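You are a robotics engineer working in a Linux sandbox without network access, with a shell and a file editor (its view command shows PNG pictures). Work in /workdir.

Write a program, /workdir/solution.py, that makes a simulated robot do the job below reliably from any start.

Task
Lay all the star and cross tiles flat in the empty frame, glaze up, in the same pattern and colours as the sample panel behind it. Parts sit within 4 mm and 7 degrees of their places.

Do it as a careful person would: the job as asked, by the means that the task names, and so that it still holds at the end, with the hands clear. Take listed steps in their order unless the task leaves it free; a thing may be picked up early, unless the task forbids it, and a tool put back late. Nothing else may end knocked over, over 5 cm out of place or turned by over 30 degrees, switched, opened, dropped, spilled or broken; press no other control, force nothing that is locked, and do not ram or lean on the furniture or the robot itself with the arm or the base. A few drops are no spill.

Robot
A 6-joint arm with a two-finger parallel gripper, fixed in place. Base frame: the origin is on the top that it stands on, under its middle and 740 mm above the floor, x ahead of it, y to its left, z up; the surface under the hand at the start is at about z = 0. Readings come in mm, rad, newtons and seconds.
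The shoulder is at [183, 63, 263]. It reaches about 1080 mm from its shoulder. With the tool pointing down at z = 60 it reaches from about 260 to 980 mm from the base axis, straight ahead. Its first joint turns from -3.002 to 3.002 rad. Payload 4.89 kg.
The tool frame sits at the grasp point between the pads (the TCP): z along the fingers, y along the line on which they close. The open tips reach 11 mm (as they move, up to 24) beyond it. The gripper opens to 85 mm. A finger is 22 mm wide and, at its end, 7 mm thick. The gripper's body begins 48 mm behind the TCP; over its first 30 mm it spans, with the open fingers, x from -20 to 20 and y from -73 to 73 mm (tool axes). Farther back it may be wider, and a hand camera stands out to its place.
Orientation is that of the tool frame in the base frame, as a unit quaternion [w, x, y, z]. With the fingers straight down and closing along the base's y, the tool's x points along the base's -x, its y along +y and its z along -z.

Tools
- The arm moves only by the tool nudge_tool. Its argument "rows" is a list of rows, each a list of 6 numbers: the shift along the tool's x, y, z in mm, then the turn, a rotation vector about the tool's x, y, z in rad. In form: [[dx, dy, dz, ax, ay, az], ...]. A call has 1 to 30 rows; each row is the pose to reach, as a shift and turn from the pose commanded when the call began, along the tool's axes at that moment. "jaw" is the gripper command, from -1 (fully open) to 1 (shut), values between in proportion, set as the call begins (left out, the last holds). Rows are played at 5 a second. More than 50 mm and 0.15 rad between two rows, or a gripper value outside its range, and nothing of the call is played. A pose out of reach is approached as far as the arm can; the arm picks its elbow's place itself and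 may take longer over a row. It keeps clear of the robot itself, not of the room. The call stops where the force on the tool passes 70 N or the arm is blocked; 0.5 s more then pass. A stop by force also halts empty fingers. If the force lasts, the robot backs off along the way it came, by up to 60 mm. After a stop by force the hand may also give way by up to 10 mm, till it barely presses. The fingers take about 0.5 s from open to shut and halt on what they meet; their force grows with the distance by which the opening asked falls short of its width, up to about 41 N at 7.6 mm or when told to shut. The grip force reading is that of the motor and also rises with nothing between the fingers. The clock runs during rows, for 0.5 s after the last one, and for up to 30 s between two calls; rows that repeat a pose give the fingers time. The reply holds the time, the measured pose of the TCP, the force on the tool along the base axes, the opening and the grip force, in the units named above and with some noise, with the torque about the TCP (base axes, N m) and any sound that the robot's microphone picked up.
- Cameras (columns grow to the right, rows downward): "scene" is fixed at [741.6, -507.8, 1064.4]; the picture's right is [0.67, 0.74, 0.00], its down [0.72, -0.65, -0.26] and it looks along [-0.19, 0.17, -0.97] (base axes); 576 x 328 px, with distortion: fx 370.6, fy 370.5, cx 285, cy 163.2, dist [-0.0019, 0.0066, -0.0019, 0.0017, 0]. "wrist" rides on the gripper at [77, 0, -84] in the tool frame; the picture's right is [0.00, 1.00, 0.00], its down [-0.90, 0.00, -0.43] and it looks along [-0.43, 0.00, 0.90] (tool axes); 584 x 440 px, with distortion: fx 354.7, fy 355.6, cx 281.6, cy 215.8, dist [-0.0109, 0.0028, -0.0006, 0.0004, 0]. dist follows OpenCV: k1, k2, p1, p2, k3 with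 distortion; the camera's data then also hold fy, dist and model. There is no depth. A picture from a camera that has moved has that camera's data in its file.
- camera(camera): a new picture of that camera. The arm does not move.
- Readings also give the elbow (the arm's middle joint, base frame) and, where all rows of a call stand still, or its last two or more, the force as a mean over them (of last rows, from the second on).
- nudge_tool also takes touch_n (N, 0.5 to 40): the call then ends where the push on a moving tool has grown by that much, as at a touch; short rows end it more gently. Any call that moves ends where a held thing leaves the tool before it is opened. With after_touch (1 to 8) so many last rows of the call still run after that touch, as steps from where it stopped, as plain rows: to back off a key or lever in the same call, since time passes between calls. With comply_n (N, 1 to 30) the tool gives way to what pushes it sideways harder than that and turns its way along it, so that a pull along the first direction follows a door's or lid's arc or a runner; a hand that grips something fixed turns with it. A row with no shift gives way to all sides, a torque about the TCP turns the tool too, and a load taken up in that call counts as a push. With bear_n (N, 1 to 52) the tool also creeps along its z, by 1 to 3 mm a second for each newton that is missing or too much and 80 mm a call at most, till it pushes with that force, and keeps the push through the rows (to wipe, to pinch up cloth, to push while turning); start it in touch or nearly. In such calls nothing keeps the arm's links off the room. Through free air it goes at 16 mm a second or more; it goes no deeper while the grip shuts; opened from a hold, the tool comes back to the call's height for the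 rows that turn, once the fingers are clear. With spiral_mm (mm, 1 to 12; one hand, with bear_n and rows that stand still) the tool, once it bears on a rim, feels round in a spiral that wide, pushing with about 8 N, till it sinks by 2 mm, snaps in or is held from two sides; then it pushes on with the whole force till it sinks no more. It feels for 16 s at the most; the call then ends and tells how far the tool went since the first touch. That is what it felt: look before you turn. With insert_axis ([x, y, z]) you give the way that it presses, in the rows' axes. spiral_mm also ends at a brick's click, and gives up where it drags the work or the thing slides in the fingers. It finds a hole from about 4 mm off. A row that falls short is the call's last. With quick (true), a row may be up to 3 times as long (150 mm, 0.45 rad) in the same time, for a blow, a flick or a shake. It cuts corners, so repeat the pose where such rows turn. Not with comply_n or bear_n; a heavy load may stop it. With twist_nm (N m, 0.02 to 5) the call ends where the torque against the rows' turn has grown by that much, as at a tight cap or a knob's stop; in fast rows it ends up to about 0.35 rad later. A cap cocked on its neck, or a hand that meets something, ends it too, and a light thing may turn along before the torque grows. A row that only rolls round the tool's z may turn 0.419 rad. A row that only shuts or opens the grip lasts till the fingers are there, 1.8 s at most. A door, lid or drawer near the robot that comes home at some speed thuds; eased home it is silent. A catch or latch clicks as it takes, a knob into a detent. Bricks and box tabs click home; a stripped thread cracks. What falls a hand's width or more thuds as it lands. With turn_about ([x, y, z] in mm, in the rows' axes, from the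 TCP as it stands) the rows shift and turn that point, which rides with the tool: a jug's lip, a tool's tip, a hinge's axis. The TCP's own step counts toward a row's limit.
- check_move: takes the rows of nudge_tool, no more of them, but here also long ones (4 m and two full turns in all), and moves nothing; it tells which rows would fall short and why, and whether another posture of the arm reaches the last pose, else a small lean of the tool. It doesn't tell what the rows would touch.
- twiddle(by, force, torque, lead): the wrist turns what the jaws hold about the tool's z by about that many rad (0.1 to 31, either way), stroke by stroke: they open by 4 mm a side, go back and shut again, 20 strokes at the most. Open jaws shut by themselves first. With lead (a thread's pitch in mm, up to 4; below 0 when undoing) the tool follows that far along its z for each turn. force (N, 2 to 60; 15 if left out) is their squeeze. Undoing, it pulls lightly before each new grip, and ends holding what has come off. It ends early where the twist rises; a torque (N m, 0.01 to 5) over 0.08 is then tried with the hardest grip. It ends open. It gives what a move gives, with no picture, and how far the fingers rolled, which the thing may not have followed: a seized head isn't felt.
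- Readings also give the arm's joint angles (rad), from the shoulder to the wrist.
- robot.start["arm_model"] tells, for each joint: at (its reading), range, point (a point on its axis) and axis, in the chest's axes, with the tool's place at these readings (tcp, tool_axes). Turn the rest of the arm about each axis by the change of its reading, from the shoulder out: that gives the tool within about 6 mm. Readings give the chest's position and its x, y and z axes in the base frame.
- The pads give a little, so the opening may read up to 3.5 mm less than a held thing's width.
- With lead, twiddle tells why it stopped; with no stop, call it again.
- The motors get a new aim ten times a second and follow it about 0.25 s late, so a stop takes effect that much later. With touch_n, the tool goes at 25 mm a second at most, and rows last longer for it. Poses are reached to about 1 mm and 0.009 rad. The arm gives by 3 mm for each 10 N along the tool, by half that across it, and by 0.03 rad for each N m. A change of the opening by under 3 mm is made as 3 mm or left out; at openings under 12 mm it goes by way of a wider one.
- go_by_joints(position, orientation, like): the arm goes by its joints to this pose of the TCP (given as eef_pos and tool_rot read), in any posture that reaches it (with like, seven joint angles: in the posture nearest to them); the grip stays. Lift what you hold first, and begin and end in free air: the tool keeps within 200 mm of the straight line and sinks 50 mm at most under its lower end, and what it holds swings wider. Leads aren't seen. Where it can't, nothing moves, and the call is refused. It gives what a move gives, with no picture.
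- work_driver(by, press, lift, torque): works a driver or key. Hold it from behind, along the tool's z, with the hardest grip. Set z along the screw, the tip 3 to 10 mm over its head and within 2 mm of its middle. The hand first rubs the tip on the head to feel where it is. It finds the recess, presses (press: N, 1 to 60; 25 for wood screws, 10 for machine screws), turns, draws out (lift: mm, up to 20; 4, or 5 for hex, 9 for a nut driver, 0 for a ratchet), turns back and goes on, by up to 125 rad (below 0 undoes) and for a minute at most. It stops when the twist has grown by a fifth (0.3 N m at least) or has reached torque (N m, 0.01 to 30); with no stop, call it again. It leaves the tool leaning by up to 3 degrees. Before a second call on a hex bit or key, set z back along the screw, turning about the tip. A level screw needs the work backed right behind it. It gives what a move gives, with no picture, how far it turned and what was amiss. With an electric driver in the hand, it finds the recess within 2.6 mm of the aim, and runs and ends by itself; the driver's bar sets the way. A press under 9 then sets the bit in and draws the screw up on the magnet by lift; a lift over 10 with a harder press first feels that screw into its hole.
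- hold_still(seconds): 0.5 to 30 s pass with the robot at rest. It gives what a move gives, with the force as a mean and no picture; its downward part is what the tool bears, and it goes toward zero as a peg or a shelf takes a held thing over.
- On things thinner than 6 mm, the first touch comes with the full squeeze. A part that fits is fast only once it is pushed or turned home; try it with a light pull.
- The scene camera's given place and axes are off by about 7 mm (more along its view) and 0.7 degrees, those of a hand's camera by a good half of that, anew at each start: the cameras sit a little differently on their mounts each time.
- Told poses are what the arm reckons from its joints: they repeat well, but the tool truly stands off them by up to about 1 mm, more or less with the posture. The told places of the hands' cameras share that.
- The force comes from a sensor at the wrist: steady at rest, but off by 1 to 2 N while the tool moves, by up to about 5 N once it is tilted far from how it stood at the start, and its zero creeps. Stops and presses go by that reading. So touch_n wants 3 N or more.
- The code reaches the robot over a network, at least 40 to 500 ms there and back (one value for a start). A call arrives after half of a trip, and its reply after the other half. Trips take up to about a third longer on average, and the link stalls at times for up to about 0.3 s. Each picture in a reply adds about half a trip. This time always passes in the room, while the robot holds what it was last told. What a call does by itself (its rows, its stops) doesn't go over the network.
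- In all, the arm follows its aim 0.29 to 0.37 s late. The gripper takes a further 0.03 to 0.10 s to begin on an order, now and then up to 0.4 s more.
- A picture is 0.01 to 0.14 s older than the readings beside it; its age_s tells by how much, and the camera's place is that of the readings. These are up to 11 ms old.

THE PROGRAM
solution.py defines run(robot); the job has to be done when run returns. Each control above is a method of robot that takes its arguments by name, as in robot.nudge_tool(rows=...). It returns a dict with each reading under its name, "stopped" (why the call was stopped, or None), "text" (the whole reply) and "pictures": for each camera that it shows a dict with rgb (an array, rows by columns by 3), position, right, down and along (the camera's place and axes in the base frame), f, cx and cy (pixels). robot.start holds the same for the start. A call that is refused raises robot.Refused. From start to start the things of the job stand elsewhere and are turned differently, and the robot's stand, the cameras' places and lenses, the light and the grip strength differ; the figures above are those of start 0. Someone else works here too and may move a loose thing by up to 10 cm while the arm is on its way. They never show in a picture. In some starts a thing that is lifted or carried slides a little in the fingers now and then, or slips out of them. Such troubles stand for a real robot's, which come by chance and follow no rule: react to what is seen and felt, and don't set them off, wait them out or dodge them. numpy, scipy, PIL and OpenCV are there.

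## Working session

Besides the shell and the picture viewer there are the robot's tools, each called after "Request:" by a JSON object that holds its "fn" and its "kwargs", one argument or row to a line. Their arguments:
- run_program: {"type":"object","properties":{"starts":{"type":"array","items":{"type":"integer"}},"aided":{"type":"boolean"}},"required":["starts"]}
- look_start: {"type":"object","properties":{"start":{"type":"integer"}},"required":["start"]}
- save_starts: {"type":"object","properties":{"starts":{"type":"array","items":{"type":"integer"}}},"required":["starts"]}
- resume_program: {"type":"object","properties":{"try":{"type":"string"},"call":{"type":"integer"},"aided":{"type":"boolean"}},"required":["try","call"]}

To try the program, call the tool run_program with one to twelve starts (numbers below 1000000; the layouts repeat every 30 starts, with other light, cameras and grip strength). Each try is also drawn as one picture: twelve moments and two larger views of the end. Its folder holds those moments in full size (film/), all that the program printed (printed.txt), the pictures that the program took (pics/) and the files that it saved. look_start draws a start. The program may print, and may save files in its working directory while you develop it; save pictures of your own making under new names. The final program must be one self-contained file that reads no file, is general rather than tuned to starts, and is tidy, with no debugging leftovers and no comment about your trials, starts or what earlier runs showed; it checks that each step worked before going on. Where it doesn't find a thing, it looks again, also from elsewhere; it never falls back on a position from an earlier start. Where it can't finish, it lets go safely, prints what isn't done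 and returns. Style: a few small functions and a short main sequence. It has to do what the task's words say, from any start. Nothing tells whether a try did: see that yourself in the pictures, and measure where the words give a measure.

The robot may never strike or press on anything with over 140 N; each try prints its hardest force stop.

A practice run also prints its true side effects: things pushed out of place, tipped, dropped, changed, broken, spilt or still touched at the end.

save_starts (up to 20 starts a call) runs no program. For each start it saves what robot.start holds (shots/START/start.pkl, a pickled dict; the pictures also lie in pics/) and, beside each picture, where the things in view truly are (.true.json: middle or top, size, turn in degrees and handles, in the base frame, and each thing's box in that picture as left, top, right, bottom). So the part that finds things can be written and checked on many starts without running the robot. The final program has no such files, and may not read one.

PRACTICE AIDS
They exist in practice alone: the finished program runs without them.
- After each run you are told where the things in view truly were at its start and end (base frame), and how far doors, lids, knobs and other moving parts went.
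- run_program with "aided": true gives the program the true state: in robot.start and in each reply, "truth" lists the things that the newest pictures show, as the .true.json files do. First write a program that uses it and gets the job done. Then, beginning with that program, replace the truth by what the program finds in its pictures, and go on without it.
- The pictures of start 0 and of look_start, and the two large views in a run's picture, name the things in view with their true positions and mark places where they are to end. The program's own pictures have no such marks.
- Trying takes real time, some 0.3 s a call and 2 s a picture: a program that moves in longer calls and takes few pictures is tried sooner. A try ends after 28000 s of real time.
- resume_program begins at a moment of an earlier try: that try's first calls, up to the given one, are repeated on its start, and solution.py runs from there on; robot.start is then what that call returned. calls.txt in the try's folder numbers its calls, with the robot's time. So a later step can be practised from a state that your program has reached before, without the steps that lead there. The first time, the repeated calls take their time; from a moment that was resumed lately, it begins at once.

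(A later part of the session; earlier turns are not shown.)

```bash
cd /workdir && cat src/p4_job.py
```

```text
# ---------------------------------------------------------------- the table as last seen

def lies_flat(tile):
    return tile.pose[2, 2] > np.cos(0.01) and min(abs(tile.pose[2, 3] - z) for z in (THICK, LAID)) < 0.5


def overlap(a, b):
    """The share of tile a that lies over or under tile b."""
    edges = tile_edges(a.kind)
    inner = apply(a.pose, edges.points - 3 * edges.normals)[::3]
    return (distance_outside(outline_of(b)[:, :2], inner) < 0).mean() if spread(a.pose, b.pose) < 100 else 0.0


def same_spot(a, b):
    return norm((middle_of(a) - middle_of(b))[:2]) < 30


def height_over(a, b):
    return middle_of(a)[2] - middle_of(b)[2]


def clashes(tile, others):
    """Whether a tile is said to be where another one is."""
    if fallen(tile):
        return any(fallen(t) and same_spot(tile, t) for t in others)
    return any(not fallen(t) and abs(height_over(tile, t)) < 4 and overlap(tile, t) > 0.2 for t in others)


class Bench:
    """Where the frame and the tiles are, and which tile belongs where."""

    def __init__(self, frame):
        self.frame, self.sample, self.pattern, self.tiles = frame, None, [], []
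        self.doubted = False    # whether something went amiss in the frame since it was last measured
        self.glimpses = []      # where the last view hinted at a missing tile without showing it well enough

    def place(self, index):
        kind, local = self.pattern[index]
        return Tile(kind, raised(self.frame @ local, LAID))

    def in_frame(self, point, margin=0.0):
        return bool((abs(apply(inv(self.frame), point)[:2]) < OUTSIDE[2] + margin).all())

    def laid(self):
        return [t for t in self.tiles if self.in_frame(middle_of(t))]

    def laid_in_frame_axes(self):
        return [Tile(t.kind, inv(self.frame) @ t.pose) for t in self.laid()]

    def move_frame(self, frame):
        shift = frame @ inv(self.frame)
        self.tiles = [Tile(t.kind, shift @ t.pose) if self.in_frame(middle_of(t)) else t for t in self.tiles]
        self.frame = frame

    def offset(self, tile, index):
        """How far a tile is from a place of the pattern: (distance, angle)."""
        if tile.kind != self.pattern[index].kind:
            return np.inf, np.inf
        place = self.place(index)
        angle = min(norm(difference(T, tile.pose)[3:]) for T in turns_of(place))
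        return norm(middle_of(tile) - middle_of(place)), angle

    def seated(self, share):
        """The tiles that lie within this share of the tolerance round a place, by place."""
        return {k: t for t in self.laid() for k in range(len(self.pattern))
                if (np.array(self.offset(t, k)) < share * np.array(TOLERANCE)).all()}

    def done(self):
        """The tiles that are well seated and don't crowd a place that is still empty, by place."""
        seated = self.seated(0.75)
        holes = [outline_of(self.place(k)) for k in range(len(self.pattern)) if k not in seated]
        return {k: t for k, t in seated.items() if all(gap_between(outline_of(t), hole) > -0.4 for hole in holes)}

    def spare_tiles(self):
        done = self.done().values()
        return [t for t in self.tiles if not any(t is other for other in done)]

    def missing(self):
        return Counter(place.kind for place in self.pattern) - Counter(tile.kind for tile in self.tiles)

    def forget(self, tile):
        self.tiles = [t for t in self.tiles if t is not tile]

    def solids(self, near, but=None):
        """(outline, height) of what stands near a point."""
        (a, b), (c, d) = INSIDE[2], OUTSIDE[2]
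        rails = [rectangle(c, (d - b) / 2) + [0, s * (b + d) / 2] for s in (-1, 1)]
        rails += [rectangle((c - a) / 2, d) + [s * (a + c) / 2, 0] for s in (-1, 1)]
        parts = [(INSIDE, FLOOR)] + [(rail, RIM) for rail in rails] if self.in_frame(near, 90) else []
        return ([(turned(part, heading(self.frame)) + self.frame[:2, 3], z) for part, z in parts]
                + [(turned(FOOT, heading(self.sample)) + self.sample[:2, 3], FOOT_TOP)]
                + [footprint(t) for t in self.tiles if t is not but and norm((middle_of(t) - near)[:2]) < 125])

    def snug(self, index):
        """A place of the pattern, shifted a little where that keeps it clear of its neighbours."""
        place = self.place(index)
        outline = outline_of(place)
        others = [other for other, top in self.solids(middle_of(place))
                  if top > FLOOR and gap_between(other, outline) < 4]

        def merit(shift):
            return min([1.3] + [gap_between(other, outline + shift) for other in others]) - 0.2 * norm(shift)

        steps = np.linspace(-1.6, 1.6, 9)
        return Tile(place.kind, pose(max(((x, y, 0) for x in steps for y in steps), key=merit)) @ place.pose)

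    def refine(self, views, tile, reaches=(5, 3, 2, 1, 1)):
        """Fits a tile to the views, as lying flat on table or bed unless it clearly doesn't."""
        free, quality = fit_tile(views, tile, FREE, reaches)
        fits, eye, seen = [(quality - 0.12, free, quality)], views[0].eye, middle_of(free)
        for height in (THICK, LAID):
            middle = eye + (seen - eye) * (height - eye[2]) / (seen[2] - eye[2])
            if self.in_frame(middle, -15) if height == LAID else not self.in_frame(middle):
                T = level(*middle, heading(free.pose)) @ level(*-OUTLINE[tile.kind].mean(0))
                flat, quality = fit_tile(views, Tile(tile.kind, T), FLAT, (2, 1, 1))
                fits.append((quality, flat, quality))
        return max(fits, key=lambda option: option[0])[1:]

    def shown(self, view, tile):
        """Whether a view would show a tile well enough to judge it."""
        distance = norm(view.eye - middle_of(tile))
        covered = any(height_over(t, tile) > 4 and overlap(tile, t) > 0.1 for t in self.tiles)
        return (distance < 480 and view.eye[2] > 0.6 * distance and in_full_view(view, tile, 0.85)
                and not covered and not fallen(tile))

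    def recheck(self, views):
        """Follows the known tiles and forgets those that are gone or recorded twice; True if any was.

        A single view from afar only tells whether a tile is still there.
        """
        kept = []
        for tile in self.tiles:
            showing, quality = [view for view in views if self.shown(view, tile)], 1.0
            if len(showing) == 1 and norm(showing[0].eye - middle_of(tile)) > 240:
                seen, quality = fit_tile(showing, tile, FLAT, (4, 2, 1, 1))
                showing = showing if quality < 0.6 or spread(seen.pose, tile.pose) > 3.5 else []
            if showing:
                tile, quality = self.refine(showing, tile, (4, 2, 1, 1))
            kept += [tile] * int(quality > 0.55 and not (showing and clashes(tile, kept)))
        gone, self.tiles = len(kept) < len(self.tiles), kept
        return gone

    def unexplained(self, view, bodies):
        """A view with the known tiles and the sample painted over; with bodies, also their sides and all wood."""
        rest = deepcopy(view)
        rest.erase([apply(self.sample, lifted(OUTSIDE))])
        for tile in self.tiles:
            if not self.shown(view, tile) or fit_tile([view], tile, FLAT, (3, 1))[1] > 0.85:
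                rest.erase(faces_of(tile) if bodies else [outline_of(tile)])
        if bodies:
            wood = browns(cv2.blur(view.rgb, (3, 3)))[0]
            rest.erase([apply(beneath(self.sample), lifted(FOOT, z)) for z in (0, FOOT_TOP / 2, FOOT_TOP)])
            rest.erase([apply(self.frame, lifted(OUTSIDE, z)) for z in (0, RIM / 2, RIM)], wood)
        return rest

    def discover(self, view, centre, half):
        """Looks in a view for the tiles that are missing; from close by, also for fallen ones.

        A part of a cross looks like a smaller tile, so all crosses are tried and the largest that fits wins.
        """
        missing, close, known = list(self.missing()), norm(view.eye - centre) < 320, len(self.tiles)
        if not missing:
            return
        kinds = missing + [kind for kind in CROSSES if kind not in missing and set(missing) & set(CROSSES)]
        rest, bare = self.unexplained(view, False), self.unexplained(view, True)
        roughs = [tile for height in (THICK, LAID + THICK / 2)
                  for tile in spot_tiles(rest, centre, half, height, kinds, 0.3 if close else 0.5)]
        odd = [best_of(fit_fallen([bare], tile) for tile in options)
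               for options in (spot_fallen(bare, centre, half, missing) if close else ())]
        down = [tile for tile, score in odd if score > 0.7 and fallen(tile) and not clashes(tile, self.tiles)]
        fits = [self.refine([rest], rough) for rough in roughs + [tile for tile, _ in odd if not fallen(tile)]]
        fits.sort(key=lambda f: -f[1] ** 2 * len(tile_edges(f[0].kind).points) ** 0.3 * (1 + 0.2 * lies_flat(f[0])))
        for tile, quality in fits:
            glaze_up = lies_flat(tile) or (tile.kind in STARS and quality > 0.85)
            if self.plausible(rest, tile) and (glaze_up or not any(same_spot(tile, t) for t in down)):
                rest.erase([outline_of(tile)])
                down = [t for t in down if not same_spot(tile, t)]
                self.add(view, tile)
        for tile in down:
            self.add(view, tile)
        self.glimpses = [middle_of(tile) for tile in [t for t, quality in fits if quality > 0.62] + down
                         if self.missing()[tile.kind] and not any(same_spot(tile, t) for t in self.tiles[known:])]

    def add(self, view, tile):
        """Records a tile if one of its kind is missing and the view shows all of it."""
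        if in_full_view(view, tile) and self.missing()[tile.kind] and not clashes(tile, self.tiles):
            self.tiles.append(tile)

    def plausible(self, view, tile):
        """Whether a view bears a tile out, at a place where one can lie."""
        middle = middle_of(tile)
        return (fit_tile([view], tile, STEADY, (1,))[1] > (0.7 if lies_flat(tile) else 0.62)
                and (lies_flat(tile) or (THICK - 3 < middle[2] < LAID + 30 and norm(view.eye - middle) < 320))
                and (tile.kind not in STARS or glaze_of(view, tile.pose) == tile.kind) and not fallen(tile)
                and not clashes(tile, self.tiles))

    def track_frame(self, view):
        """Follows the frame; False where the view doesn't show it as expected."""
        frame, quality = fit_frame(view, self.frame, self.laid_in_frame_axes(), STEADY, (4, 2, 1, 1))
        if quality > 0.48:
            self.move_frame(frame)
        return quality > 0.48


# ---------------------------------------------------------------- taking stock

def glimpse_frame(arm):
    """Rough poses of the frame from either camera, turning the hand on the spot for further looks."""
    pictures = list(arm.robot.start["pictures"].values())
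    for roll in (None, -1.5, 0.0, 1.5, 2.8, -2.8):
        if roll is not None:
            goal = raised(arm.tool, max(0, 330 - arm.tool[2, 3])) @ level(yaw=roll - roll_of(arm.tool[None])[0])
            arm.travel(goal, 330)
            pictures = [arm.robot.camera(camera=name)["pictures"][name] for name in ("scene", "wrist")]
        score, frame = max((spot_frame(View(picture)) for picture in pictures), key=lambda match: match[0])
        if score > 0.55:
            yield frame


def sample_guesses(frame):
    """The sample leans behind one of the frame's long sides."""
    return [frame @ level(yaw=yaw) @ pose((0, 310, 130), (62 * DEG, 0, 0)) for yaw in (0, np.pi)]


# Views of the frame: the hand's turn, the distance, the lean of the line of sight, and its offset to the side.
ALL_ROUND = [(2.2, 350, 0.1, 80), (0.8, 230, 0.5, 0), (-0.8, 340, 0.0, -80), (-2.2, 210, 0.4, 0)]


def find_frame(arm):
    """Finds the frame and, from views all round it, how the wrist camera sits on its mount."""
    for frame in glimpse_frame(arm):
        arm.panels, arm.hub = sample_guesses(frame), frame[:3, 3]
        arm.back_out(330)
        outward, way = np.arctan2(frame[1, 3], frame[0, 3]) - 0.25, -np.sign(roll_of(arm.tool[None])[0] + 1e-9)
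        views = []
        for turn, distance, lean, aside in ALL_ROUND:
            facing = level(*frame[:3, 3], outward + way * turn)
            view = arm.aim(apply(facing, (0, aside, 0)), distance, facing[:3, :3] @ (lean, 0, -1),
                           heading(facing) + np.array([-0.3, 0, 0.3]))
            if view is not None and not views:
                score, nearer = spot_frame(view, frame[:3, 3], 350)
                frame = nearer if score > 0.55 else frame
            views += [view] * (view is not None)
        if len(views) >= 3:
            mount, frame, quality = calibrate(views, frame)
            if quality > 0.85:
                arm.mount = mount
                return frame
    raise Stuck("the empty frame wasn't found")


def keep_frame(arm, bench, view):
    """True if the frame is where it was.  Where a view doesn't show that, looks for it from higher up."""
    if bench.track_frame(view):
        return True
    for distance, lean in ((400, 0), (360, 0.4), (360, -0.4)):
        view = arm.aim(bench.frame[:3, 3], distance, bench.frame[:3, :3] @ (lean, 0, -1))
        for rough in (bench.frame, spot_frame(view, bench.frame[:3, 3], 350, False)[1]) if view else ():
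            rough = rough @ level(yaw=np.pi * (rough[:3, 0] @ bench.frame[:3, 0] < 0))
            frame, quality = fit_frame(view, rough, bench.laid_in_frame_axes(), FLAT, (8, 4, 2, 1, 1))
            if quality > 0.7:
                moved = norm(difference(bench.frame, frame) * [1, 1, 1, 150, 150, 150])
                bench.move_frame(frame)
                return moved < 1.5
    raise Stuck("the frame is no longer to be seen")


def read_sample(arm, bench):
    """Finds the sample panel and takes the pattern from it."""
    guesses = sample_guesses(bench.frame)
    scene = View(arm.robot.start["pictures"]["scene"])
    guesses.sort(key=lambda guess: -np.ptp(scene.plan(guess, 100, 5)[0], axis=2).mean())
    for distance, aside in ((340, 0), (400, 0.3), (400, -0.3)):
        for guess in guesses:
            view = arm.aim(guess[:3, 3], distance, guess[:3, :3] @ [aside, -0.2, -1],
                           heading(guess) + np.array([60, 75, 90, 105, 120]) * DEG)
            panel = view and spot_panel(view, guess)
            if panel is None:
                continue
            colours = [glaze_of(view, panel @ place) for place in STAR_PLACES]
            if None not in colours:
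                if (panel[:3, 3] - bench.frame[:3, 3]) @ bench.frame[:3, 1] < 0:
                    bench.frame = bench.frame @ level(yaw=np.pi)
                arm.panels, bench.sample = [panel], panel
                bench.pattern = CROSS_PLACES + [Tile(*star) for star in zip(colours, STAR_PLACES)]
                return
    raise Stuck("the sample panel wasn't found")


def observe(arm, bench, view, centre, half):
    """Brings the record up to date with a view; False where that had to be broken off."""
< truncated lines 292-527 >
...ambda spot: spot[0])[:40]
    costs, targets = zip(*((cost, T @ level(yaw=yaw) @ rest)
                           for (cost, T), yaw, rest in product(spots, np.arange(0, 360, 30) * DEG, rests)))
    later = 0 if hold is None else np.minimum(room_cost(arm, np.array(targets) @ hold, HOVER), 40)
    return best_landing(arm, bench, held, targets, np.array(costs) + later)


def set_aside(arm, bench, held, rests, hold=None):
    """Puts the held tile down on a free spot, or else right where it is."""
    landing = free_landing(arm, bench, held, arm.tool @ held.pose, rests, hold)
    there = landing is not None and carry(arm, bench, held, landing[0])
    if there:
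        arm.lower(landing[1], 1.5)
    if arm.holds() and (not there or arm.tool[2, 3] > landing[1][2, 3] + 6):
        arm.sink()
    if arm.holds():
        let_go(arm, bench, held, 14)


# ---------------------------------------------------------------- freeing a tile that no grip fits

def slide(arm, bench, tile, goal, tries):
    """Slides a tile to a pose under the shut fingertips, or under their lower edge where the hand must slant."""
    spots, others = {(grip.x, grip.y) for grip in GRIPS[tile.kind]}, bench.solids(middle_of(tile), tile)
    tools = [tile.pose @ level(*spot) @ hand_pose(yaw * DEG, tilt) @ level(11 * np.sign(tilt), 0, -tip_reach(0))
             for spot, yaw, tilt in product(spots, range(0, 360, 30), [0, *TILTS])]
    costs = room_cost(arm, tools, HOVER) + [30 * slope(T) + max(3 - finger_gap(T, [0], others), 0) for T in tools]
    usable = [tools[k] for k in np.argsort(costs) if costs[k] < np.inf]
    for tool in (usable[tries:] + usable[:tries])[:4]:
        if arm.travel(raised(tool, HOVER), 100):
            arm.grip()
            if arm.settle(raised(tool, 12), 1.2):
                arm.lower(raised(tool, -2), 1.5)
                stroke = path(arm.tool, goal @ inv(tile.pose) @ arm.tool, 3, 0.05)
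                arm.follow([arm.tool] * 5 + stroke, bear_n=6, insert_axis=(-arm.tool[2, :3]).tolist())
                bench.forget(tile)
            arm.rise(HOVER)
            return


def way_out(arm, bench, tile):
    """The straight shift that leaves a tile, and an upright hand over it, the most room."""
    outline, low = outline_of(tile), body_of(tile)[:, 2].min()
    others = [other for other, top in bench.solids(middle_of(tile), tile) if top > low + 2]

    def room(shift):
        return min([14] + [gap_between(other, outline + shift) for other in others])

    least, shifts = min(room(0), 0) - 0.5, [np.zeros(3)]
    for way in lifted(circle(24)):
        shifts += takewhile(lambda shift: room(shift) > least, np.outer(range(4, 49, 4), way))
    x, y, _ = middle_of(tile)
    hands = [pose(shift) @ level(x, y, CRUISE) @ hand_pose(np.arctan2(y, x)) for shift in shifts]
    merits = 0.2 * np.minimum(clearance(hands, arm.panels), 30) + [room(shift) - 0.05 * norm(shift) for shift in shifts]
    return shifts[np.argmax(merits)]


def take_neighbour(arm, bench, tile):
    """Sets aside a neighbour of a tile, if possible one that alone keeps the fingers from it."""
    options = []
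    for other in bench.tiles:
        if other is not tile and not fallen(other) and gap_between(outline_of(other), outline_of(tile)) < 12:
            plans, without = plan_grips(arm, bench, other, other), copy(bench)
            without.forget(other)
            if plans:
                options.append((plans[0].cost + 100 * (not plan_grips(arm, without, tile, tile)), other, plans))
    _, other, plans = min(options, key=lambda option: option[0], default=(0, None, []))
    if grasp(arm, plans, 0):
        bench.forget(other)
        set_aside(arm, bench, Tile(other.kind, inv(arm.tool) @ other.pose), [resting(other.kind).pose])


def make_room(arm, bench, tile, tries):
    shift = way_out(arm, bench, tile)
    if shift.any() and tries % 2 == 0:
        slide(arm, bench, tile, pose(shift) @ tile.pose, tries)
    else:
        take_neighbour(arm, bench, tile)


# ---------------------------------------------------------------- righting a fallen tile

def measure_fallen(arm, bench, tile):
    """A fallen tile as seen from two sides, or None if it isn't there."""
    point, across = body_of(tile).mean(0), tile.pose[:3, 2 if slope(tile.pose) > 0.8 else 0]
    first = arm.aim(point, 210, -0.5 * across - [0, 0, 1])
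    second = arm.aim(point, 210, 0.5 * across - [0, 0, 1], unlike=[first])
    views = [bench.unexplained(view, True) for view in (first, second) if view is not None]
    roughs = [t for view in views for options in spot_fallen(view, point, 70, [tile.kind]) for t in options]
    roughs = [t for t in roughs + [tile] if views and same_spot(t, tile)]
    grounds = (FLOOR * bench.in_frame(point), None)
    tile, score = best_of(fit_fallen(views, rough, ground) for rough in roughs for ground in grounds)
    return tile if score > 0.7 and fallen(tile) else None


def crest_of(tile):
    """A spot on the glaze near the top of a standing tile, with x pointing at its back and z up its face."""
    x, y, z = -tile.pose[:3, 2]
    axes = level(yaw=np.arctan2(y, x)) @ pose(turn=(0, -np.arcsin(z), 0))
    outline = apply(inv(axes), outline_of(tile))
    top = outline[:, 2].max()
    return axes @ level(*outline[outline[:, 2] > top - 12, :2].mean(0), top - 10)


def can_topple(bench, tile):
    """Whether a standing tile has room to come down on its back."""
    outline, low = outline_of(tile), body_of(tile)[:, 2].min()
    down = outline + np.outer(outline[:, 2] - low + THICK, beneath(crest_of(tile))[:3, 0])
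    return all(gap_between(other, down) > 0 for other, top in bench.solids(middle_of(tile)) if top > low + 4)


def move_standing(arm, bench, tile):
    """Pinches a standing tile by its faces and stands it on a free spot."""
    crest, solids = crest_of(tile), bench.solids(middle_of(tile))
    tools = [crest @ level(THICK / 2, 0, tip_reach(THICK)) @ hand_pose(yaw * DEG) for yaw in (-90, 90)]
    plans = [Plan(cost, tool, THICK, 2 * THICK, False) for cost, tool in zip(room_cost(arm, tools, HOVER), tools)
             if cost < np.inf and finger_gap(tool, (THICK, 2 * THICK), solids) > 1]
    if grasp(arm, sorted(plans, key=lambda plan: plan.cost), 0):
        rest = resting(tile.kind, 90, np.arctan2(-tile.pose[2, 1], -tile.pose[2, 0]) / DEG)
        set_aside(arm, bench, Tile(tile.kind, inv(arm.tool) @ tile.pose), [rest.pose])
        arm.rise(HOVER)


def topple(arm, bench, tile, tries):
    """Pushes a standing tile over onto its back with the shut fingers, rising as it tips."""
    crest, solids, options = crest_of(tile), bench.solids(middle_of(tile)), []
    face = raised(beneath(crest), crest[2, 3])
    for quarter, tilt in product(range(4), [0, *TILTS]):
        hand = hand_pose(quarter * np.pi / 2, tilt) @ level(z=-tip_reach(0))
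        start, end = face @ level(-21, 0, -3) @ hand, face @ level(21, 0, 6) @ hand
        tight = max(4 - min(finger_gap(T, [0], solids) for T in (start, end)), 0)
        options.append((room_cost(arm, [start, end], HOVER).max() + 8 * abs(tilt) + 3 * tight, start, end))
    options = sorted((option for option in options if option[0] < np.inf), key=lambda option: option[0])
    for _, start, end in (options[tries:] + options[:tries])[:6]:
        if arm.travel(raised(start, HOVER), 100) and arm.can_reach(start, end):
            arm.grip()
            if arm.lower(start, 1.5):
                arm.follow(path(arm.tool, end, 4), touch_n=5)
            arm.rise(HOVER)
            return


def stand_up(arm, bench, tile, tries):
    """Takes a tile that lies on its face with a slanted hand and sets it down on a side.

    Where there is no room for that, it only moves the tile to where there is.
    """
    mirror = (0.5 ** 0.5, 0.5 ** 0.5, 0) if tile.kind == "corner" else (0, 1, 0)
    twin = Tile(tile.kind, tile.pose @ pose((0, 0, -THICK), np.pi * np.array(mirror)))
    sides = sides_of(tile.kind)

    def sides_for(tool):
        """Those that can go down with the pads level and the camera on top of the hand."""
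        rises = [(side @ inv(tile.pose) @ tool)[2] for side in sides]
        return [side for side, (x, y, z, _) in zip(sides, rises) if x > 0 and abs(y) < 0.1 and z < -0.42]

    def can_stand(tool):
        held, rests = Tile(tile.kind, inv(tool) @ tile.pose), sides_for(tool)
        return bool(rests) and free_landing(arm, bench, held, tile.pose, rests) is not None

    plans = plan_grips(arm, bench, twin, twin)
    plan = grasp(arm, [plan for plan in plans if tries % 2 == 0 and can_stand(plan.tool)] + plans, tries // 2)
    if not plans:
        make_room(arm, bench, twin, tries)
    elif plan is not None:
        held = Tile(tile.kind, inv(arm.tool) @ tile.pose)
        if can_stand(plan.tool):
            set_aside(arm, bench, held, sides_for(plan.tool))
        else:
            tools = (twin.pose @ grip_pose(tile.kind, grip, tilt, DEEP) for tilt in TILTS for grip in GRIPS[tile.kind])
            hold = next((inv(tile.pose) @ tool for tool in tools if can_stand(tool)), None)
            set_aside(arm, bench, held, [resting(tile.kind, 180).pose], hold)
        arm.rise(HOVER)


def turn_tile(arm, bench, tile, tries):
    """Brings a fallen tile a quarter turn nearer to lying glaze up, and looks what came of it."""
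    missing, point = bench.missing(), middle_of(tile)
    bench.forget(tile)
    tile = measure_fallen(arm, bench, tile)
    if tile is not None:
        if slope(tile.pose) < 0.8:
            stand_up(arm, bench, tile, tries)
        elif can_topple(bench, tile) == (tries % 2 == 0):
            topple(arm, bench, tile, tries)
        else:
            move_standing(arm, bench, tile)
        point = arm.tool[:3, 3]
    look_for(arm, bench, point, missing)


# ---------------------------------------------------------------- the job

MOST_MOVES = 80


def next_move(bench, tried):
    """(tile, place, tries so far) to go on with: fallen tiles, strays in the frame, crosses, and last stars."""
    moves, done = [], bench.done()
    for tile in bench.spare_tiles():
        tries = sum(t.kind == tile.kind and spread(t.pose, tile.pose) < 10 and fallen(t) == fallen(tile) for t in tried)
        stray = bench.in_frame(middle_of(tile), 10)
        for index in range(len(bench.pattern)) if tries < 5 else ():
            place = bench.place(index)
            if place.kind == tile.kind and index not in done:
                taken = any(t is not tile and overlap(place, t) > 0.1 for t in bench.tiles)
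                distance = norm(middle_of(tile) - middle_of(place))
                rank = (tries // 3, not fallen(tile), taken, not stray, -round(middle_of(tile)[2] / 5) * stray,
                        tile.kind in STARS, tries // 2, round(spread(tile.pose, bench.frame)),
                        distance if stray else -distance)
                moves.append((rank, tile, index, tries))
    return min(moves, key=lambda move: move[0])[1:] if moves else None


def look_at_place(arm, bench, index):
    """Backs off from a place and checks the tiles there."""
    point = middle_of(bench.place(index))
    above = level(*(point - 15 * arm.tool[:3, 0] - arm.tool[:3, 3])[:2], 85 - arm.tool[2, 3]) @ arm.tool
    observe(arm, bench, arm.look() if arm.travel(above) else arm.aim(point, 220), point, 150)


def bring(arm, bench, tile, index, plans, tries):
    """Picks a tile up and lays it in its place, or else on a spot from where it can be taken better."""
    plan = grasp(arm, plans, tries)
    if plan is None:
        return
    bench.forget(tile)
    held = Tile(tile.kind, inv(arm.tool) @ tile.pose)
    held = lay(arm, bench, held, index) if plan.direct else held
    if held is None:
        look_at_place(arm, bench, index)
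    elif arm.holds():
        set_aside(arm, bench, held, [resting(held.kind).pose])
    bench.doubted |= plan.direct and index not in bench.done()


def move_tile(arm, bench, tile, index, tries):
    """One try at getting a tile nearer to its place, and a search if a tile was lost on the way."""
    missing, point, place = bench.missing(), middle_of(tile), bench.place(index)
    tile = look_closely(arm, bench, tile, place)
    if tile is not None:
        plans = plan_grips(arm, bench, tile, place)
        home = min(turns_of(place), key=lambda T: norm(difference(T, tile.pose)[3:]))
        if plans:
            bring(arm, bench, tile, index, plans, tries)
        elif norm(difference(home, tile.pose) * [1, 1, 5, 30, 30, 30]) < 12:
            slide(arm, bench, tile, home, tries)
        else:
            make_room(arm, bench, tile, tries)
        point = arm.tool[:3, 3]
    look_for(arm, bench, point, missing)


def inspect(arm, bench):
    """Measures the tiles in the frame from two sides."""
    for _ in range(3):
        point = raised(bench.frame, LAID)[:3, 3]
        views = [arm.aim(point, 270, bench.frame[:3, :3] @ (lean, 0, -1)) for lean in (0.3, -0.3)]
        views = [view for view in views if view is not None]
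        if views and keep_frame(arm, bench, views[-1]):
            bench.recheck(views)
            bench.doubted = False
            return
    raise Stuck("the frame can't be looked at")


def lay_panel(arm, bench):
    """Brings tile after tile to its place, till a last look shows nothing more that can be done."""
    tried, sought, inspected = [], None, False
    while len(tried) < MOST_MOVES:
        if bench.doubted:
            inspect(arm, bench)
        if bench.missing() and bench.missing() != sought:
            survey(arm, bench)
            sought = bench.missing()
        move = next_move(bench, tried)
        if move is not None:
            tile, index, tries = move
            tried.append(tile)
            if fallen(tile):
                turn_tile(arm, bench, tile, tries)
            else:
                move_tile(arm, bench, tile, index, tries)
            inspected = False
        elif not inspected:
            inspect(arm, bench)
            sought, inspected = None, True
        else:
            return


def withdraw(arm):
    """Sets down whatever is still held and takes the hand clear."""
    if arm.holds():
        arm.sink()
        arm.rise(30, arm.opening + 8)
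    if arm.tool[2, 3] < 120:
        arm.rise(140 - arm.tool[2, 3])


def report(bench):
    if bench is None or not bench.pattern:
        print("Not done: no tile was laid.")
        return
    seated = bench.seated(1)
    undone = [place.kind for k, place in enumerate(bench.pattern) if k not in seated]
    if undone:
        print("Not done: these tiles aren't in their places:", ", ".join(undone))
    else:
        print("All tiles lie in the frame as in the sample.")


def run(robot):
    arm, bench = Arm(robot), None
    try:
        bench = Bench(find_frame(arm))
        read_sample(arm, bench)
        lay_panel(arm, bench)
    except (Stuck, robot.Refused) as reason:
        print("Stopped:", reason)
    withdraw(arm)
    report(bench)
```

```bash
cd /workdir && sed -n 288,532p src/p4_job.py
```

```text
def observe(arm, bench, view, centre, half):
    """Brings the record up to date with a view; False where that had to be broken off."""
    if view is None or (bench.in_frame(centre) and not keep_frame(arm, bench, view)):
        return False
    bench.discover(view, centre, half)
    if bench.recheck([view]):
        bench.discover(view, centre, half)
    return True


# Points of the table round the frame, in its axes, the likeliest first.
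ROUND = [(300, 190), (300, -90), (0, 170), (-290, 160), (-290, -90), (0, -230), (280, -260),
         (450, 50), (280, 330), (-280, 320), (-420, 30), (-250, -260)]


def survey(arm, bench):
    """Looks round the table, then closely where the scene camera hints at a tile, in the frame and all round,
    till every tile of the pattern has been seen."""
    points = list(apply(bench.frame, lifted([(-70, 0), (70, 0)] + ROUND, THICK)))
    for point in points[2:]:
        if bench.missing():
            observe(arm, bench, arm.aim(point, 360), point, 300)
    for point in hints(arm, bench) + points:
        look_for(arm, bench, point)


def hints(arm, bench):
    """Points where the scene camera shows something like a missing tile."""
    if not bench.missing():
        return []
    scene = View(arm.robot.camera(camera="scene")["pictures"]["scene"])
    scene.erase([apply(bench.sample, lifted(OUTSIDE))])
    points = [middle_of(t) for t in spot_tiles(scene, bench.frame[:3, 3], 560, THICK, list(bench.missing()), 0.5)]
    return [p for p in points if all(norm((middle_of(t) - p)[:2]) > 45 for t in bench.tiles)][:4]


def look_for(arm, bench, point, but=Counter()):
    """Looks from close by and from several sides round a point for the missing tiles, but for some.

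    What a view only gives a glimpse of gets a look of its own.
    """
    point, views = np.array([*point[:2], THICK]), []
    for distance, lean in ((260, (0, 0)), (220, (0.3, 0.2)), (220, (-0.3, 0.2)), (240, (0, -0.4))):
        if bench.missing() - but:
            views.append(arm.aim(point, distance, (*lean, -1), unlike=views[1:]))
            if observe(arm, bench, views[-1], point, 220) and bench.glimpses and bench.missing() - but:
                spot = np.array([*bench.glimpses[0][:2], LAID])
                observe(arm, bench, arm.aim(spot, 220, (*lean, -1)), spot, 150)


# ---------------------------------------------------------------- gripping

# In the tile's axes: where the pads meet it, the way the camera looks, the width between the pads,
# how far the tips go below the glaze, and how much less this grip is liked than the best.
Grip = namedtuple("Grip", "x y yaw width depth cost")
GRIPS = {
    "cross": [Grip(0, 0, 45, 52.3, 9, 0), Grip(24.5, 0, 0, 21.4, 9, 2), Grip(24.5, 0, 180, 21.4, 9, 4)],
    "edge": [Grip(0, 24.5, 90, 21.4, 9, 0), Grip(0, 24.5, -90, 21.4, 9, 2),
             Grip(0, 19.8, 0, 37.6, 6, 4), Grip(0, 19.8, 180, 37.6, 6, 4)],
    "corner": [Grip(24.5, 5.85, 0, 9.7, 6, 0), Grip(5.85, 24.5, 90, 9.7, 6, 0),
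               Grip(24.5, 5.85, 180, 9.7, 6, 8), Grip(5.85, 24.5, -90, 9.7, 6, 8)],
    **{kind: [Grip(0, 0, 0, 77.2, 6, 0), Grip(0, 0, 22.5, 68.2, 6, 7)] for kind in STARS}}
TILTS = np.array([10, 20, 30, 38, 45, -10, -18, -26, -33]) * DEG    # for where an upright hand won't do
SHALLOW, DEEP = 3.5, 11.5
Plan = namedtuple("Plan", "cost tool width opening direct")
HOVER = 50.0    # how far above its grip the hand looks at a tile


def finger_gap(tool, openings, solids):
    """The least sideways gap between the fingers and whatever reaches up to them."""
    points = apply(tool, np.vstack([finger_points(opening) for opening in openings]))
    low = [(outline, points[points[:, 2] < top + 1]) for outline, top in solids]
    return min([distance_outside(outline, p).min() for outline, p in low if len(p)] + [20 * (points[:, 2].min() > 1)])


def finger_lift(tool, openings, solids):
    """How far the tool must stay above a pose for the fingers to clear what is under them."""
    points = apply(tool, np.vstack([finger_points(opening) for opening in openings]))
    heights = [(points[distance_outside(outline, points) < 1.5, 2], top) for outline, top in solids]
    return max([top + 1.3 - z.min() for z, top in heights if len(z)] + [1.3 - points[:, 2].min(), 0])


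@lru_cache(None)
def grip_pose(kind, grip, tilt, depth):
    """The tool's pose on a tile, in the tile's axes; depth is that of the pads' lowest corners.

    Slanted fingers are moved along the pads till they clear the rest of the tile.
    """
    for shift in (0, 2, -2, 4, -4, 6, -6, 8, -8):
        tips = level(grip.x, grip.y, 11 * abs(np.sin(tilt)) - depth, grip.yaw * DEG) @ level(shift) @ hand_pose(0, tilt)
        tool = tips @ level(z=-tip_reach(grip.width))
        if finger_gap(raised(tool, THICK), [grip.width + 12], [(OUTLINE[kind], THICK)]) > 2.5:
            break
    return tool


def room_cost(arm, tools, above):
    """Grows as the arm's room shrinks at tool poses and above them; infinite where there is too little."""
    room = np.minimum(clearance(tools, arm.panels), clearance([raised(T, above) for T in tools], arm.panels))
    return np.where(room > 10, np.maximum(35 - room, 0) / 5, np.inf)


def plan_grips(arm, bench, tile, place):
    """The ways to pick a tile up, best first; a direct one also allows laying it in its place."""
    others, plans = bench.solids(middle_of(tile), tile), []
    for grip in GRIPS[tile.kind]:
        for tilt, depth in [(0, grip.depth), (0, SHALLOW)] + [(tilt, DEEP) for tilt in TILTS]:
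            hold = grip_pose(tile.kind, grip, tilt, depth)
            tools = np.array([T @ hold for T in turns_of(tile)])
            laying = room_cost(arm, [T @ hold for T in turns_of(place)], 25).min() if tilt == 0 else np.inf
            costs = grip.cost + room_cost(arm, tools, HOVER) + min(laying, 15) + 6 * abs(tilt) + 8 * (depth == SHALLOW)
            costs += 0.5 * abs(roll_of(tools) - roll_of(arm.tool[None]))
            for tool, cost in zip(tools, costs):
                for play in (12, 7) if cost < np.inf else ():
                    opening = min(grip.width + play, OPEN)
                    gap = finger_gap(tool, (grip.width, opening), others)
                    if gap > 1.5:
                        tight = 1.5 * max(5 - gap, 0) + (play < 10)
                        plans.append(Plan(cost + tight, tool, grip.width, opening, laying < 15))
    return sorted(plans, key=lambda plan: plan.cost)


def look_closely(arm, bench, tile, place):
    """The tile as seen from just above, and from a second side unless it lies flat; None if it is gone."""
    point = middle_of(tile)
    hovers = [raised(plan.tool, HOVER) for plan in plan_grips(arm, bench, tile, place)[:4]]
    view = arm.look() if any(arm.travel(hover) for hover in hovers) else arm.aim(point, 220)
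    if not observe(arm, bench, view, point, 150):
        return None
    alike = [t for t in bench.spare_tiles() if t.kind == tile.kind and spread(t.pose, tile.pose) < 25 and not fallen(t)]
    tile = min(alike, key=lambda t: spread(t.pose, tile.pose), default=None)
    if tile is None or lies_flat(tile):
        return tile
    across = (view.eye - point) * [1, 1, 0]
    other = arm.aim(middle_of(tile), 220, 0.45 * across / max(norm(across), 1) - [0, 0, 1], unlike=[view])
    bench.forget(tile)
    tile, quality = bench.refine([v for v in (view, other) if v], tile, (8, 5, 3, 2, 1, 1))
    bench.tiles += [tile] * int(quality > 0.55)
    return tile if quality > 0.55 else None


def grasp(arm, plans, tries):
    """Shuts the fingers on a tile, by another plan after each failed try.  Returns the plan, or None."""
    for plan in (plans[2 * tries:] + plans[:2 * tries])[:12]:
        above, off = raised(plan.tool, 20), difference(arm.tool, plan.tool)
        if (norm(off[3:]) > 0.3 or spread(arm.tool, above) > 30) and not arm.travel(raised(plan.tool, HOVER)):
            continue
        if not arm.can_reach(above, plan.tool):
            continue
        arm.follow(path(arm.tool, above, 15) + [above] * 2, plan.opening)
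        if arm.settle(above, 1.2) and arm.lower(plan.tool, 0.9):
            arm.grip(plan.width)
            if -4.5 < arm.opening - plan.width < (3 if plan.direct else 9):
                return plan
        arm.rise(HOVER, plan.opening)
        break
    return None


def feel_held(arm, view, held):
    """The held tile's pose in the tool's axes as far as a view shows it, or None if it has slid away."""
    expected = Tile(held.kind, arm.tool @ held.pose)
    if view.shows(posed_edges(expected).points).sum() < 12:
        return held
    fits = [(*fit_tile([view], expected, sigmas, reaches), doubt) for sigmas, doubt in ((FLAT, 0), (FREE, 0.06))
            for reaches in ((3, 2, 1, 1), (9, 6, 4, 2, 1, 1))]
    tile, quality, _ = max(fits, key=lambda option: option[1] - option[2])
    return Tile(held.kind, inv(arm.tool) @ tile.pose) if quality > 0.6 else None


def best_landing(arm, bench, held, targets, extra=0.0):
    """Of these poses for the held tile, the best to let go at: (the pose, the tool's pose), or None."""
    tools = np.array([T @ inv(held.pose) for T in targets])
    costs = extra + room_cost(arm, tools, 25) + 0.5 * abs(roll_of(tools) - roll_of(arm.tool[None]))
    options = []
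    for k in [k for k in np.argsort(costs) if costs[k] < np.inf][:8]:
        lift = max(1.0, finger_lift(tools[k], (arm.opening, arm.opening + 8), bench.solids(targets[k][:3, 3])))
        options.append((costs[k] + lift, targets[k], raised(tools[k], lift)))
    return min(options, key=lambda option: option[0])[1:] if options else None


def carry(arm, bench, held, target):
    """Carries the held tile to above a pose, higher if it is held by a leg and may droop; False where that failed."""
    top = max([LAID] + [footprint(tile)[1] for tile in bench.tiles]) + 20 * (SYMMETRY[held.kind] == 1)
    above = raised(target, top + 10 - body_of(Tile(held.kind, target))[:, 2].min()) @ inv(held.pose)
    return arm.travel(above, above[2, 3] + 40 * max(slope(target), slope(arm.tool @ held.pose))) and arm.holds()


def let_go(arm, bench, held, play):
    bench.tiles.append(Tile(held.kind, arm.tool @ held.pose))
    arm.rise(30, arm.opening + play)


def lay(arm, bench, held, index):
    """Lays the held tile in its place.  Returns the tile as it is held where that can't be done."""
    for _ in range(4):
        landing = best_landing(arm, bench, held, turns_of(bench.place(index))) if arm.holds() else None
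        if landing is None or not carry(arm, bench, held, landing[0]):
            break
        view = arm.look()
        seen = feel_held(arm, view, held)
        if seen is None:
            break
        held = seen
        outline = outline_of(Tile(held.kind, arm.tool @ held.pose))
        view.hide(np.vstack([outline + [0, 0, 1], outline - [0, 0, THICK]]))
        if not keep_frame(arm, bench, view):
            continue
        landing = best_landing(arm, bench, held, turns_of(bench.snug(index)))
        if landing is None or slope(landing[1]) > 15 * DEG or not carry(arm, bench, held, landing[0]):
            break
        target, tool = landing
        if arm.settle(raised(tool, LAID + THICK + 4 - (tool @ held.pose)[2, 3]), 0.9):
            arm.lower(tool, 0.6)
        if arm.holds() and arm.tool[2, 3] - tool[2, 3] < 3:
            let_go(arm, bench, Tile(held.kind, inv(arm.tool) @ target), 8)
            return None
        arm.rise(20)
    return held


def spot_cost(arm, bench, spot, here):
    """Grows as a spot of the table leaves less room for a tile and an upright hand, or is no short way off."""
    point = spot[:3, 3]
    gap = min([distance_outside(outline, [point])[0] for outline, _ in bench.solids(point)] + [70])
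    if gap < TIP + 7:
        return np.inf
    hands = [raised(spot, 30) @ hand_pose(yaw) for yaw in np.arange(0, 360, 45) * DEG]
    return (70 - gap) / 3 + 2 * np.median(room_cost(arm, hands, HOVER)) + abs(spread(spot, here) - 80) / 100


def free_landing(arm, bench, held, here, rests, hold=None):
    """The best landing on the table round the frame for a tile that is to rest in one of these ways, or None.

    Where a hold is given (a tool pose in the tile's axes), the arm should have room to take it up again by that.
    """
    spots = [bench.frame @ level(x, y) for x in range(-330, 331, 30) for y in range(-230, 171, 30)]
    spots = sorted(((spot_cost(arm, bench, T, here), T) for T in spots), key=lambda spot: spot[0])[:40]
    costs, targets = zip(*((cost, T @ level(yaw=yaw) @ rest)
                           for (cost, T), yaw, rest in product(spots, np.arange(0, 360, 30) * DEG, rests)))
    later = 0 if hold is None else np.minimum(room_cost(arm, np.array(targets) @ hold, HOVER), 40)
    return best_landing(arm, bench, held, targets, np.array(costs) + later)
```

```bash
cd /workdir && cat src/p3_arm.py
```

```text
# ---------------------------------------------------------------- the arm

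SHOULDER_AXIS = np.array([60.0, 0.0, 263.0])
UPPER_ARM, FOREARM, WRIST_OFFSET, WRIST_LINK, HAND = 425.0, 392.0, 134.0, 100.0, 242.0
SPAN, SWING_LIMIT, ROLL_LIMIT = (154.0, 800.0), 2.1, 2.88    # shoulder to wrist; first and last joint
OWN_BODY = [((-125, -245, 60), (152, 115, 102)), ((-10, -70, 0), (130, 70, 330))]    # plate and column
POST, POST_BERTH = (-57.0, -188.0), 65.0    # the post on the plate, and how far the robot keeps from it
OPEN, CRUISE = 85.0, 70.0    # the widest opening; the least height of the TCP when it travels


class Stuck(Exception):
    """The job can't go on."""


def hand_pose(yaw, tilt=0.0):
    """Fingers down, camera looking along yaw; a positive tilt turns the fingers toward the camera's side."""
    return level(yaw=yaw) @ pose(turn=(0, np.pi + tilt, 0))


def tip_reach(opening):
    """How far the fingertips stand beyond the TCP."""
    return np.interp(opening, [21, 34, 43, 55, 68, 77, 85], [24.1, 23.2, 22.1, 19.7, 16.7, 13.9, 11.0])


def finger_points(opening):
    """Points on the lower ends of the fingers, in the tool's axes."""
    profile = [(out, up) for up in range(0, 21, 4) for out in (0, np.interp(up, [0, 10, 20], [7.5, 10, 15]))]
    return np.array([[x, side * (opening / 2 + out), tip_reach(opening) - up]
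                     for side in (-1, 1) for x in (-11, -4, 4, 11) for out, up in profile])


def hand_bodies(opening):
    """Convex bodies that cover the hand in the wrist picture, in the tool's axes."""
    y, z = opening / 2, tip_reach(opening)
    pad = [(10, y, z - 0.5), (10, y + 9, z - 0.5), (11, y, z - 40), (14, y + 17, z - 20)]
    links = [(15, y + 2, z - 32), (17, y + 20, z - 22), (20, 0, -58), (20, y / 2 + 55, -45)]
    return [[(front * x, side * y, z) for x, y, z in body for front in (-1, 1)]
            for body in (pad, links) for side in (-1, 1)]


def wrist_axes(positions, fingers):
    """For tool positions and finger directions: the wrist, the shoulder's axis and the wrist link's."""
    wrist = positions - HAND * fingers
    x, y = (wrist - SHOULDER_AXIS)[:, :2].T
    swing = np.arctan2(y, x) - np.arcsin(np.minimum(WRIST_OFFSET / np.hypot(x, y), 1))
    side = np.c_[-np.sin(swing), np.cos(swing), 0 * swing]
    link = np.cross(fingers, side)
    return wrist, side, link / norm(link, axis=1, keepdims=True)


def roll_of(tools):
    """The last joint's angle at these tool poses."""
    link = wrist_axes(tools[:, :3, 3], tools[:, :3, 2])[2]
    return np.arctan2((link * tools[:, :3, 1]).sum(1), -(link * tools[:, :3, 0]).sum(1))


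def arm_balls(tools):
    """Balls that cover arm and hand at these tool poses, and how far the joints are from their ends."""
    wrist, side, link = wrist_axes(tools[:, :3, 3], tools[:, :3, 2])
    ahead, up = np.cross(side, [0, 0, 1]), np.array([0, 0, 1])
    far_end = wrist - WRIST_LINK * link - WRIST_OFFSET * side
    out, high = ((far_end - SHOULDER_AXIS) * ahead).sum(1), far_end[:, 2] - SHOULDER_AXIS[2]
    span = np.hypot(out, high)
    lean = np.arctan2(out, high) - np.arccos(np.clip(
        (UPPER_ARM ** 2 + span ** 2 - FOREARM ** 2) / (2 * UPPER_ARM * span), -1, 1))
    elbow = SHOULDER_AXIS + UPPER_ARM * (np.sin(lean)[:, None] * ahead + np.cos(lean)[:, None] * up)

    def on_tool(*point):
        return tools[:, :3, :3] @ point + tools[:, :3, 3]

    rods = [((SHOULDER_AXIS + elbow) / 2 + 138 * side, elbow + 138 * side, 55, 5),
            (elbow + 20 * side, elbow + 147 * side, 58, 3), (elbow + 7 * side, far_end + 7 * side, 42, 10),
            (far_end - 13 * side, far_end + 134 * side, 44, 5), (wrist - 110 * link, wrist + 10 * link, 44, 4),
            (on_tool(0, 0, -HAND - 20), on_tool(0, 0, -95), 43, 5), (on_tool(50, 0, -100), on_tool(80, 0, -95), 26, 2),
            (on_tool(0, -50, -55), on_tool(0, 50, -55), 25, 4), (on_tool(0, -40, -10), on_tool(0, 40, -10), 16, 4)]
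    centres = np.stack([a + s * (b - a) for a, b, _, n in rods for s in np.linspace(0, 1, n)], 1)
    radii = np.array([radius for _, _, radius, n in rods for _ in range(n)])
    sideways, swing = abs((tools[:, :3, 2] * side).sum(1)), abs(np.arctan2(ahead[:, 1], ahead[:, 0]))
    spare = np.min([span - SPAN[0], SPAN[1] - span, out - 60, 300 * (SWING_LIMIT - swing),
                    300 * (ROLL_LIMIT - abs(roll_of(tools))), 300 * (0.76 - sideways)], 0)
    return centres, radii, spare


def box_gap(points, low, high):
    beyond = np.maximum(np.subtract(low, points), points - np.array(high))
    return norm(np.maximum(beyond, 0), axis=-1) + np.minimum(beyond.max(-1), 0)


def clearance(tools, panels):
    """The room that the arm has at each tool pose; below zero where it has none or can't reach.

    The sample leans on a stand, and the table ends at a wall behind that.  The last balls are the gripper's,
    which may come near the table; what the fingers meet down there is left to finger_gap.
    """
    tools = np.asarray(tools)
    centres, radii, spare = arm_balls(tools)
    gaps = [box_gap(centres, *box) - radii for box in OWN_BODY]
    gaps.append(norm(centres[..., :2] - POST, axis=-1) - POST_BERTH - radii)
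    gaps.append(centres[:, :-8, 2] - radii[:-8] - 15)
    for panel in panels:
        on_table = apply(inv(beneath(panel)), centres)
        gaps += [box_gap(apply(inv(panel), centres), (-140, -100, -30), (140, 100, 0)) - radii,
                 box_gap(on_table[:, :-4], (*FOOT[0], 0), (*FOOT[2], FOOT_TOP)) - radii[:-4],
                 box_gap(on_table, (-140, 20, 0), (140, 115, 160)) - radii,
                 190 - on_table[..., 1] - radii]
    return np.minimum(np.hstack(gaps).min(1), np.where(spare > 0, 15 + spare, spare))


def path(start, goal, step, turn=0.13):
    """Evenly spaced tool poses along a straight line, rolling the way the last joint allows."""
    ends = np.array([start, goal])
    rolls = roll_of(ends)

    def at(s):
        def blend(pair):
            return np.outer(1 - s, pair[0]) + np.outer(s, pair[1])

        position, z, roll = blend(ends[:, :3, 3]), blend(ends[:, :3, 2]), blend(rolls)
        z /= norm(z, axis=1, keepdims=True)
        link = wrist_axes(position, z)[2]
        x = -np.cos(roll) * link - np.sin(roll) * np.cross(z, link)
        tools = np.tile(np.eye(4), (len(s), 1, 1))
        tools[:, :3] = np.stack([x, np.cross(z, x), z, position], 2)
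        return tools

    fine = np.linspace(0, 1, 41)
    tools = at(fine)
    turns = Rotation.from_matrix(tools[:, :3, :3])
    effort = np.maximum(norm(np.diff(tools[:, :3, 3], axis=0), axis=1) / step,
                        (turns[:-1].inv() * turns[1:]).magnitude() / turn)
    effort = np.r_[0, np.cumsum(effort + 1e-9)]
    return list(at(np.interp(np.linspace(0, effort[-1], int(effort[-1]) + 2)[1:], effort, fine)))


class Arm:
    """Moves the hand and takes its pictures."""

    def __init__(self, robot):
        self.robot, self.mount, self.panels, self.hub, self.asked = robot, np.eye(4), [], None, OPEN
        self.read(robot.start)
        self.camera = inv(self.tool) @ told_pose(robot.start["pictures"]["wrist"])

    def read(self, reply):
        self.tool = pose(reply["eef_pos"], Rotation.from_quat(np.roll(reply["tool_rot"], -1)).as_rotvec())
        self.opening, self.stopped = reply["opening"], reply["stopped"]

    def holds(self):
        return self.opening > self.asked + 4

    def look(self):
        """A wrist view, taken once the arm is at rest, as a picture is older than the pose told with it."""
        time.sleep(0.35)
        picture = self.robot.camera(camera="wrist")["pictures"]["wrist"]
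        self.tool = told_pose(picture) @ inv(self.camera)
        return View(picture, self.mount, [apply(self.tool, body) for body in hand_bodies(self.opening)])

    def rows(self, tools):
        return [difference(self.tool, tool).tolist() for tool in tools]

    def follow(self, tools, opening=None, **options):
        """Plays tool poses; False where the robot stopped on the way."""
        if opening is not None:
            options["jaw"], self.asked = float(np.clip(1 - 2 * opening / OPEN, -1, 1)), min(opening, OPEN)
        while tools:
            tools = path(self.tool, tools[0], 46, 0.143) + tools[1:]
            self.read(self.robot.nudge_tool(rows=self.rows(tools[:23]), **options))
            if self.stopped:
                self.read(self.robot.hold_still(seconds=0.5))
                return False
            tools = tools[23:]
        return True

    def route(self, goal, height):
        """The shortest clear way to a pose that crosses the table with the TCP at this height or above.

        Where the arm's reach doesn't allow going straight up so far, the way climbs on a slope.
        """
        ways = []
        for z in (height, height + 50, 260, CRUISE):
            a, b = (raised(T, max(0, z - T[2, 3])) for T in (self.tool, goal))
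            ways.append([a, b, goal])
            for T in (a, b) if self.hub is not None else ():
                middle = level(*self.hub[:2], max(height, min(a[2, 3], b[2, 3]))) @ hand_pose(heading(T) + np.pi)
                ways.append([a, middle, b, goal])
        wanted = min(25, *clearance([self.tool, goal], self.panels)) - 3
        best = 5, None
        for way in ways:
            legs = [(a, b) for a, b in zip([self.tool] + way, way) if norm(difference(a, b)) > 1e-6]
            tools = [T for leg in legs for T in path(*leg, 42)] or [goal]
            room = clearance(tools, self.panels).min()
            if room >= wanted:
                return tools
            best = max(best, (room, tools), key=lambda option: option[0])
        return best[1]

    def travel(self, goal, height=CRUISE):
        """Goes to a pose through free air, opening the hand if it is empty; True once it is there."""
        tools = self.route(goal, height)
        if tools is None or not self.follow(tools, None if self.holds() else OPEN):
            return False
        return norm(difference(self.tool, goal)[:3]) < 10

    def back_out(self, height):
        """From a tight spot, rises to a height and shifts the hand, unturned, to where the arm has more room."""
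        top = raised(self.tool, max(0, height - self.tool[2, 3]))
        room = clearance([self.tool, top], self.panels).min()
        ways = [path(top, pose(shift) @ top, 25) for shift in lifted(220 * circle(18))]
        ways = [way for way in ways if clearance(way, self.panels).min() > room - 2]
        if room < 35 and ways:
            self.follow([top] + max(ways, key=lambda way: clearance(way, self.panels).sum()))

    def can_reach(self, *tools):
        return "would fall short" not in self.robot.check_move(rows=self.rows(tools))["text"]

    def settle(self, goal, within, **options):
        """Works off what a move has left over; False where the robot stopped or falls short."""
        for _ in range(4):
            off = difference(self.tool, goal)
            if norm(off[:2]) < within and abs(off[2]) < within and norm(off[3:]) < within / 50:
                break
            if not self.follow(path(self.tool, goal, 20), **options):
                return False
        return norm(difference(self.tool, goal)[:3]) < 2.5

    def lower(self, goal, within):
        """Goes down to a pose, the last part slowly; False where it touched something first."""
        near = raised(goal, np.clip(self.tool[2, 3] - goal[2, 3], 0, 20))
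        return (self.follow(path(self.tool, near, 5) + path(near, goal, 2), touch_n=4)
                and self.settle(goal, within, touch_n=4))

    def sink(self):
        """Goes straight down till what it holds rests on something."""
        self.follow(path(self.tool, raised(self.tool, 20 - self.tool[2, 3]), 3), touch_n=4)

    def grip(self, width=0.0):
        """Grips with the full force, but lets the fingers, which lengthen as they close, go little further."""
        self.follow([self.tool] * 3, width - 14 if width > 26 else 0)

    def rise(self, dz, opening=None):
        """Goes straight up, after the fingers have moved if an opening is given."""
        wait, off = [] if opening is None else [self.tool] * 4, raised(self.tool, 6)
        return self.follow(wait + [off] + path(off, raised(self.tool, dz), 20), opening)

    def aim(self, point, distance, direction=(0, 0, -1), yaws=np.arange(0, 360, 30) * DEG, unlike=()):
        """Brings a point into the upper middle of the wrist picture and returns that view, or None.

        The camera keeps away from where it stood for the views given as unlike.
        """
        lens = self.camera @ self.mount
        ray = lens[:3, :3] @ [0, -0.1, 1]
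        tools = np.array([hand_pose(yaw, tilt * DEG) for yaw in yaws for tilt in (-35, -20, -5, 10, 20, 35, 50)])
        tools[:, :3, 3] = point - tools[:, :3, :3] @ (lens[:3, 3] + distance * ray)
        room = clearance(tools, self.panels)
        askew = np.arccos(np.clip(tools[:, :3, :3] @ ray @ direction / norm(ray) / norm(direction), -1, 1))
        cost = askew / 0.25 + abs(roll_of(tools) - roll_of(self.tool[None])) + np.maximum(50 - room, 0) / 10
        usable = (room > 20) & (tools[:, 2, 3] > 85)
        for view in filter(None, unlike):
            cost += 10 * (norm((tools @ lens)[:, :3, 3] - view.eye, axis=1) < 0.45 * distance)
        for k in [k for k in np.argsort(cost) if usable[k]][:9:3]:
            if self.travel(tools[k], 85):
                return self.look()
        return None
```

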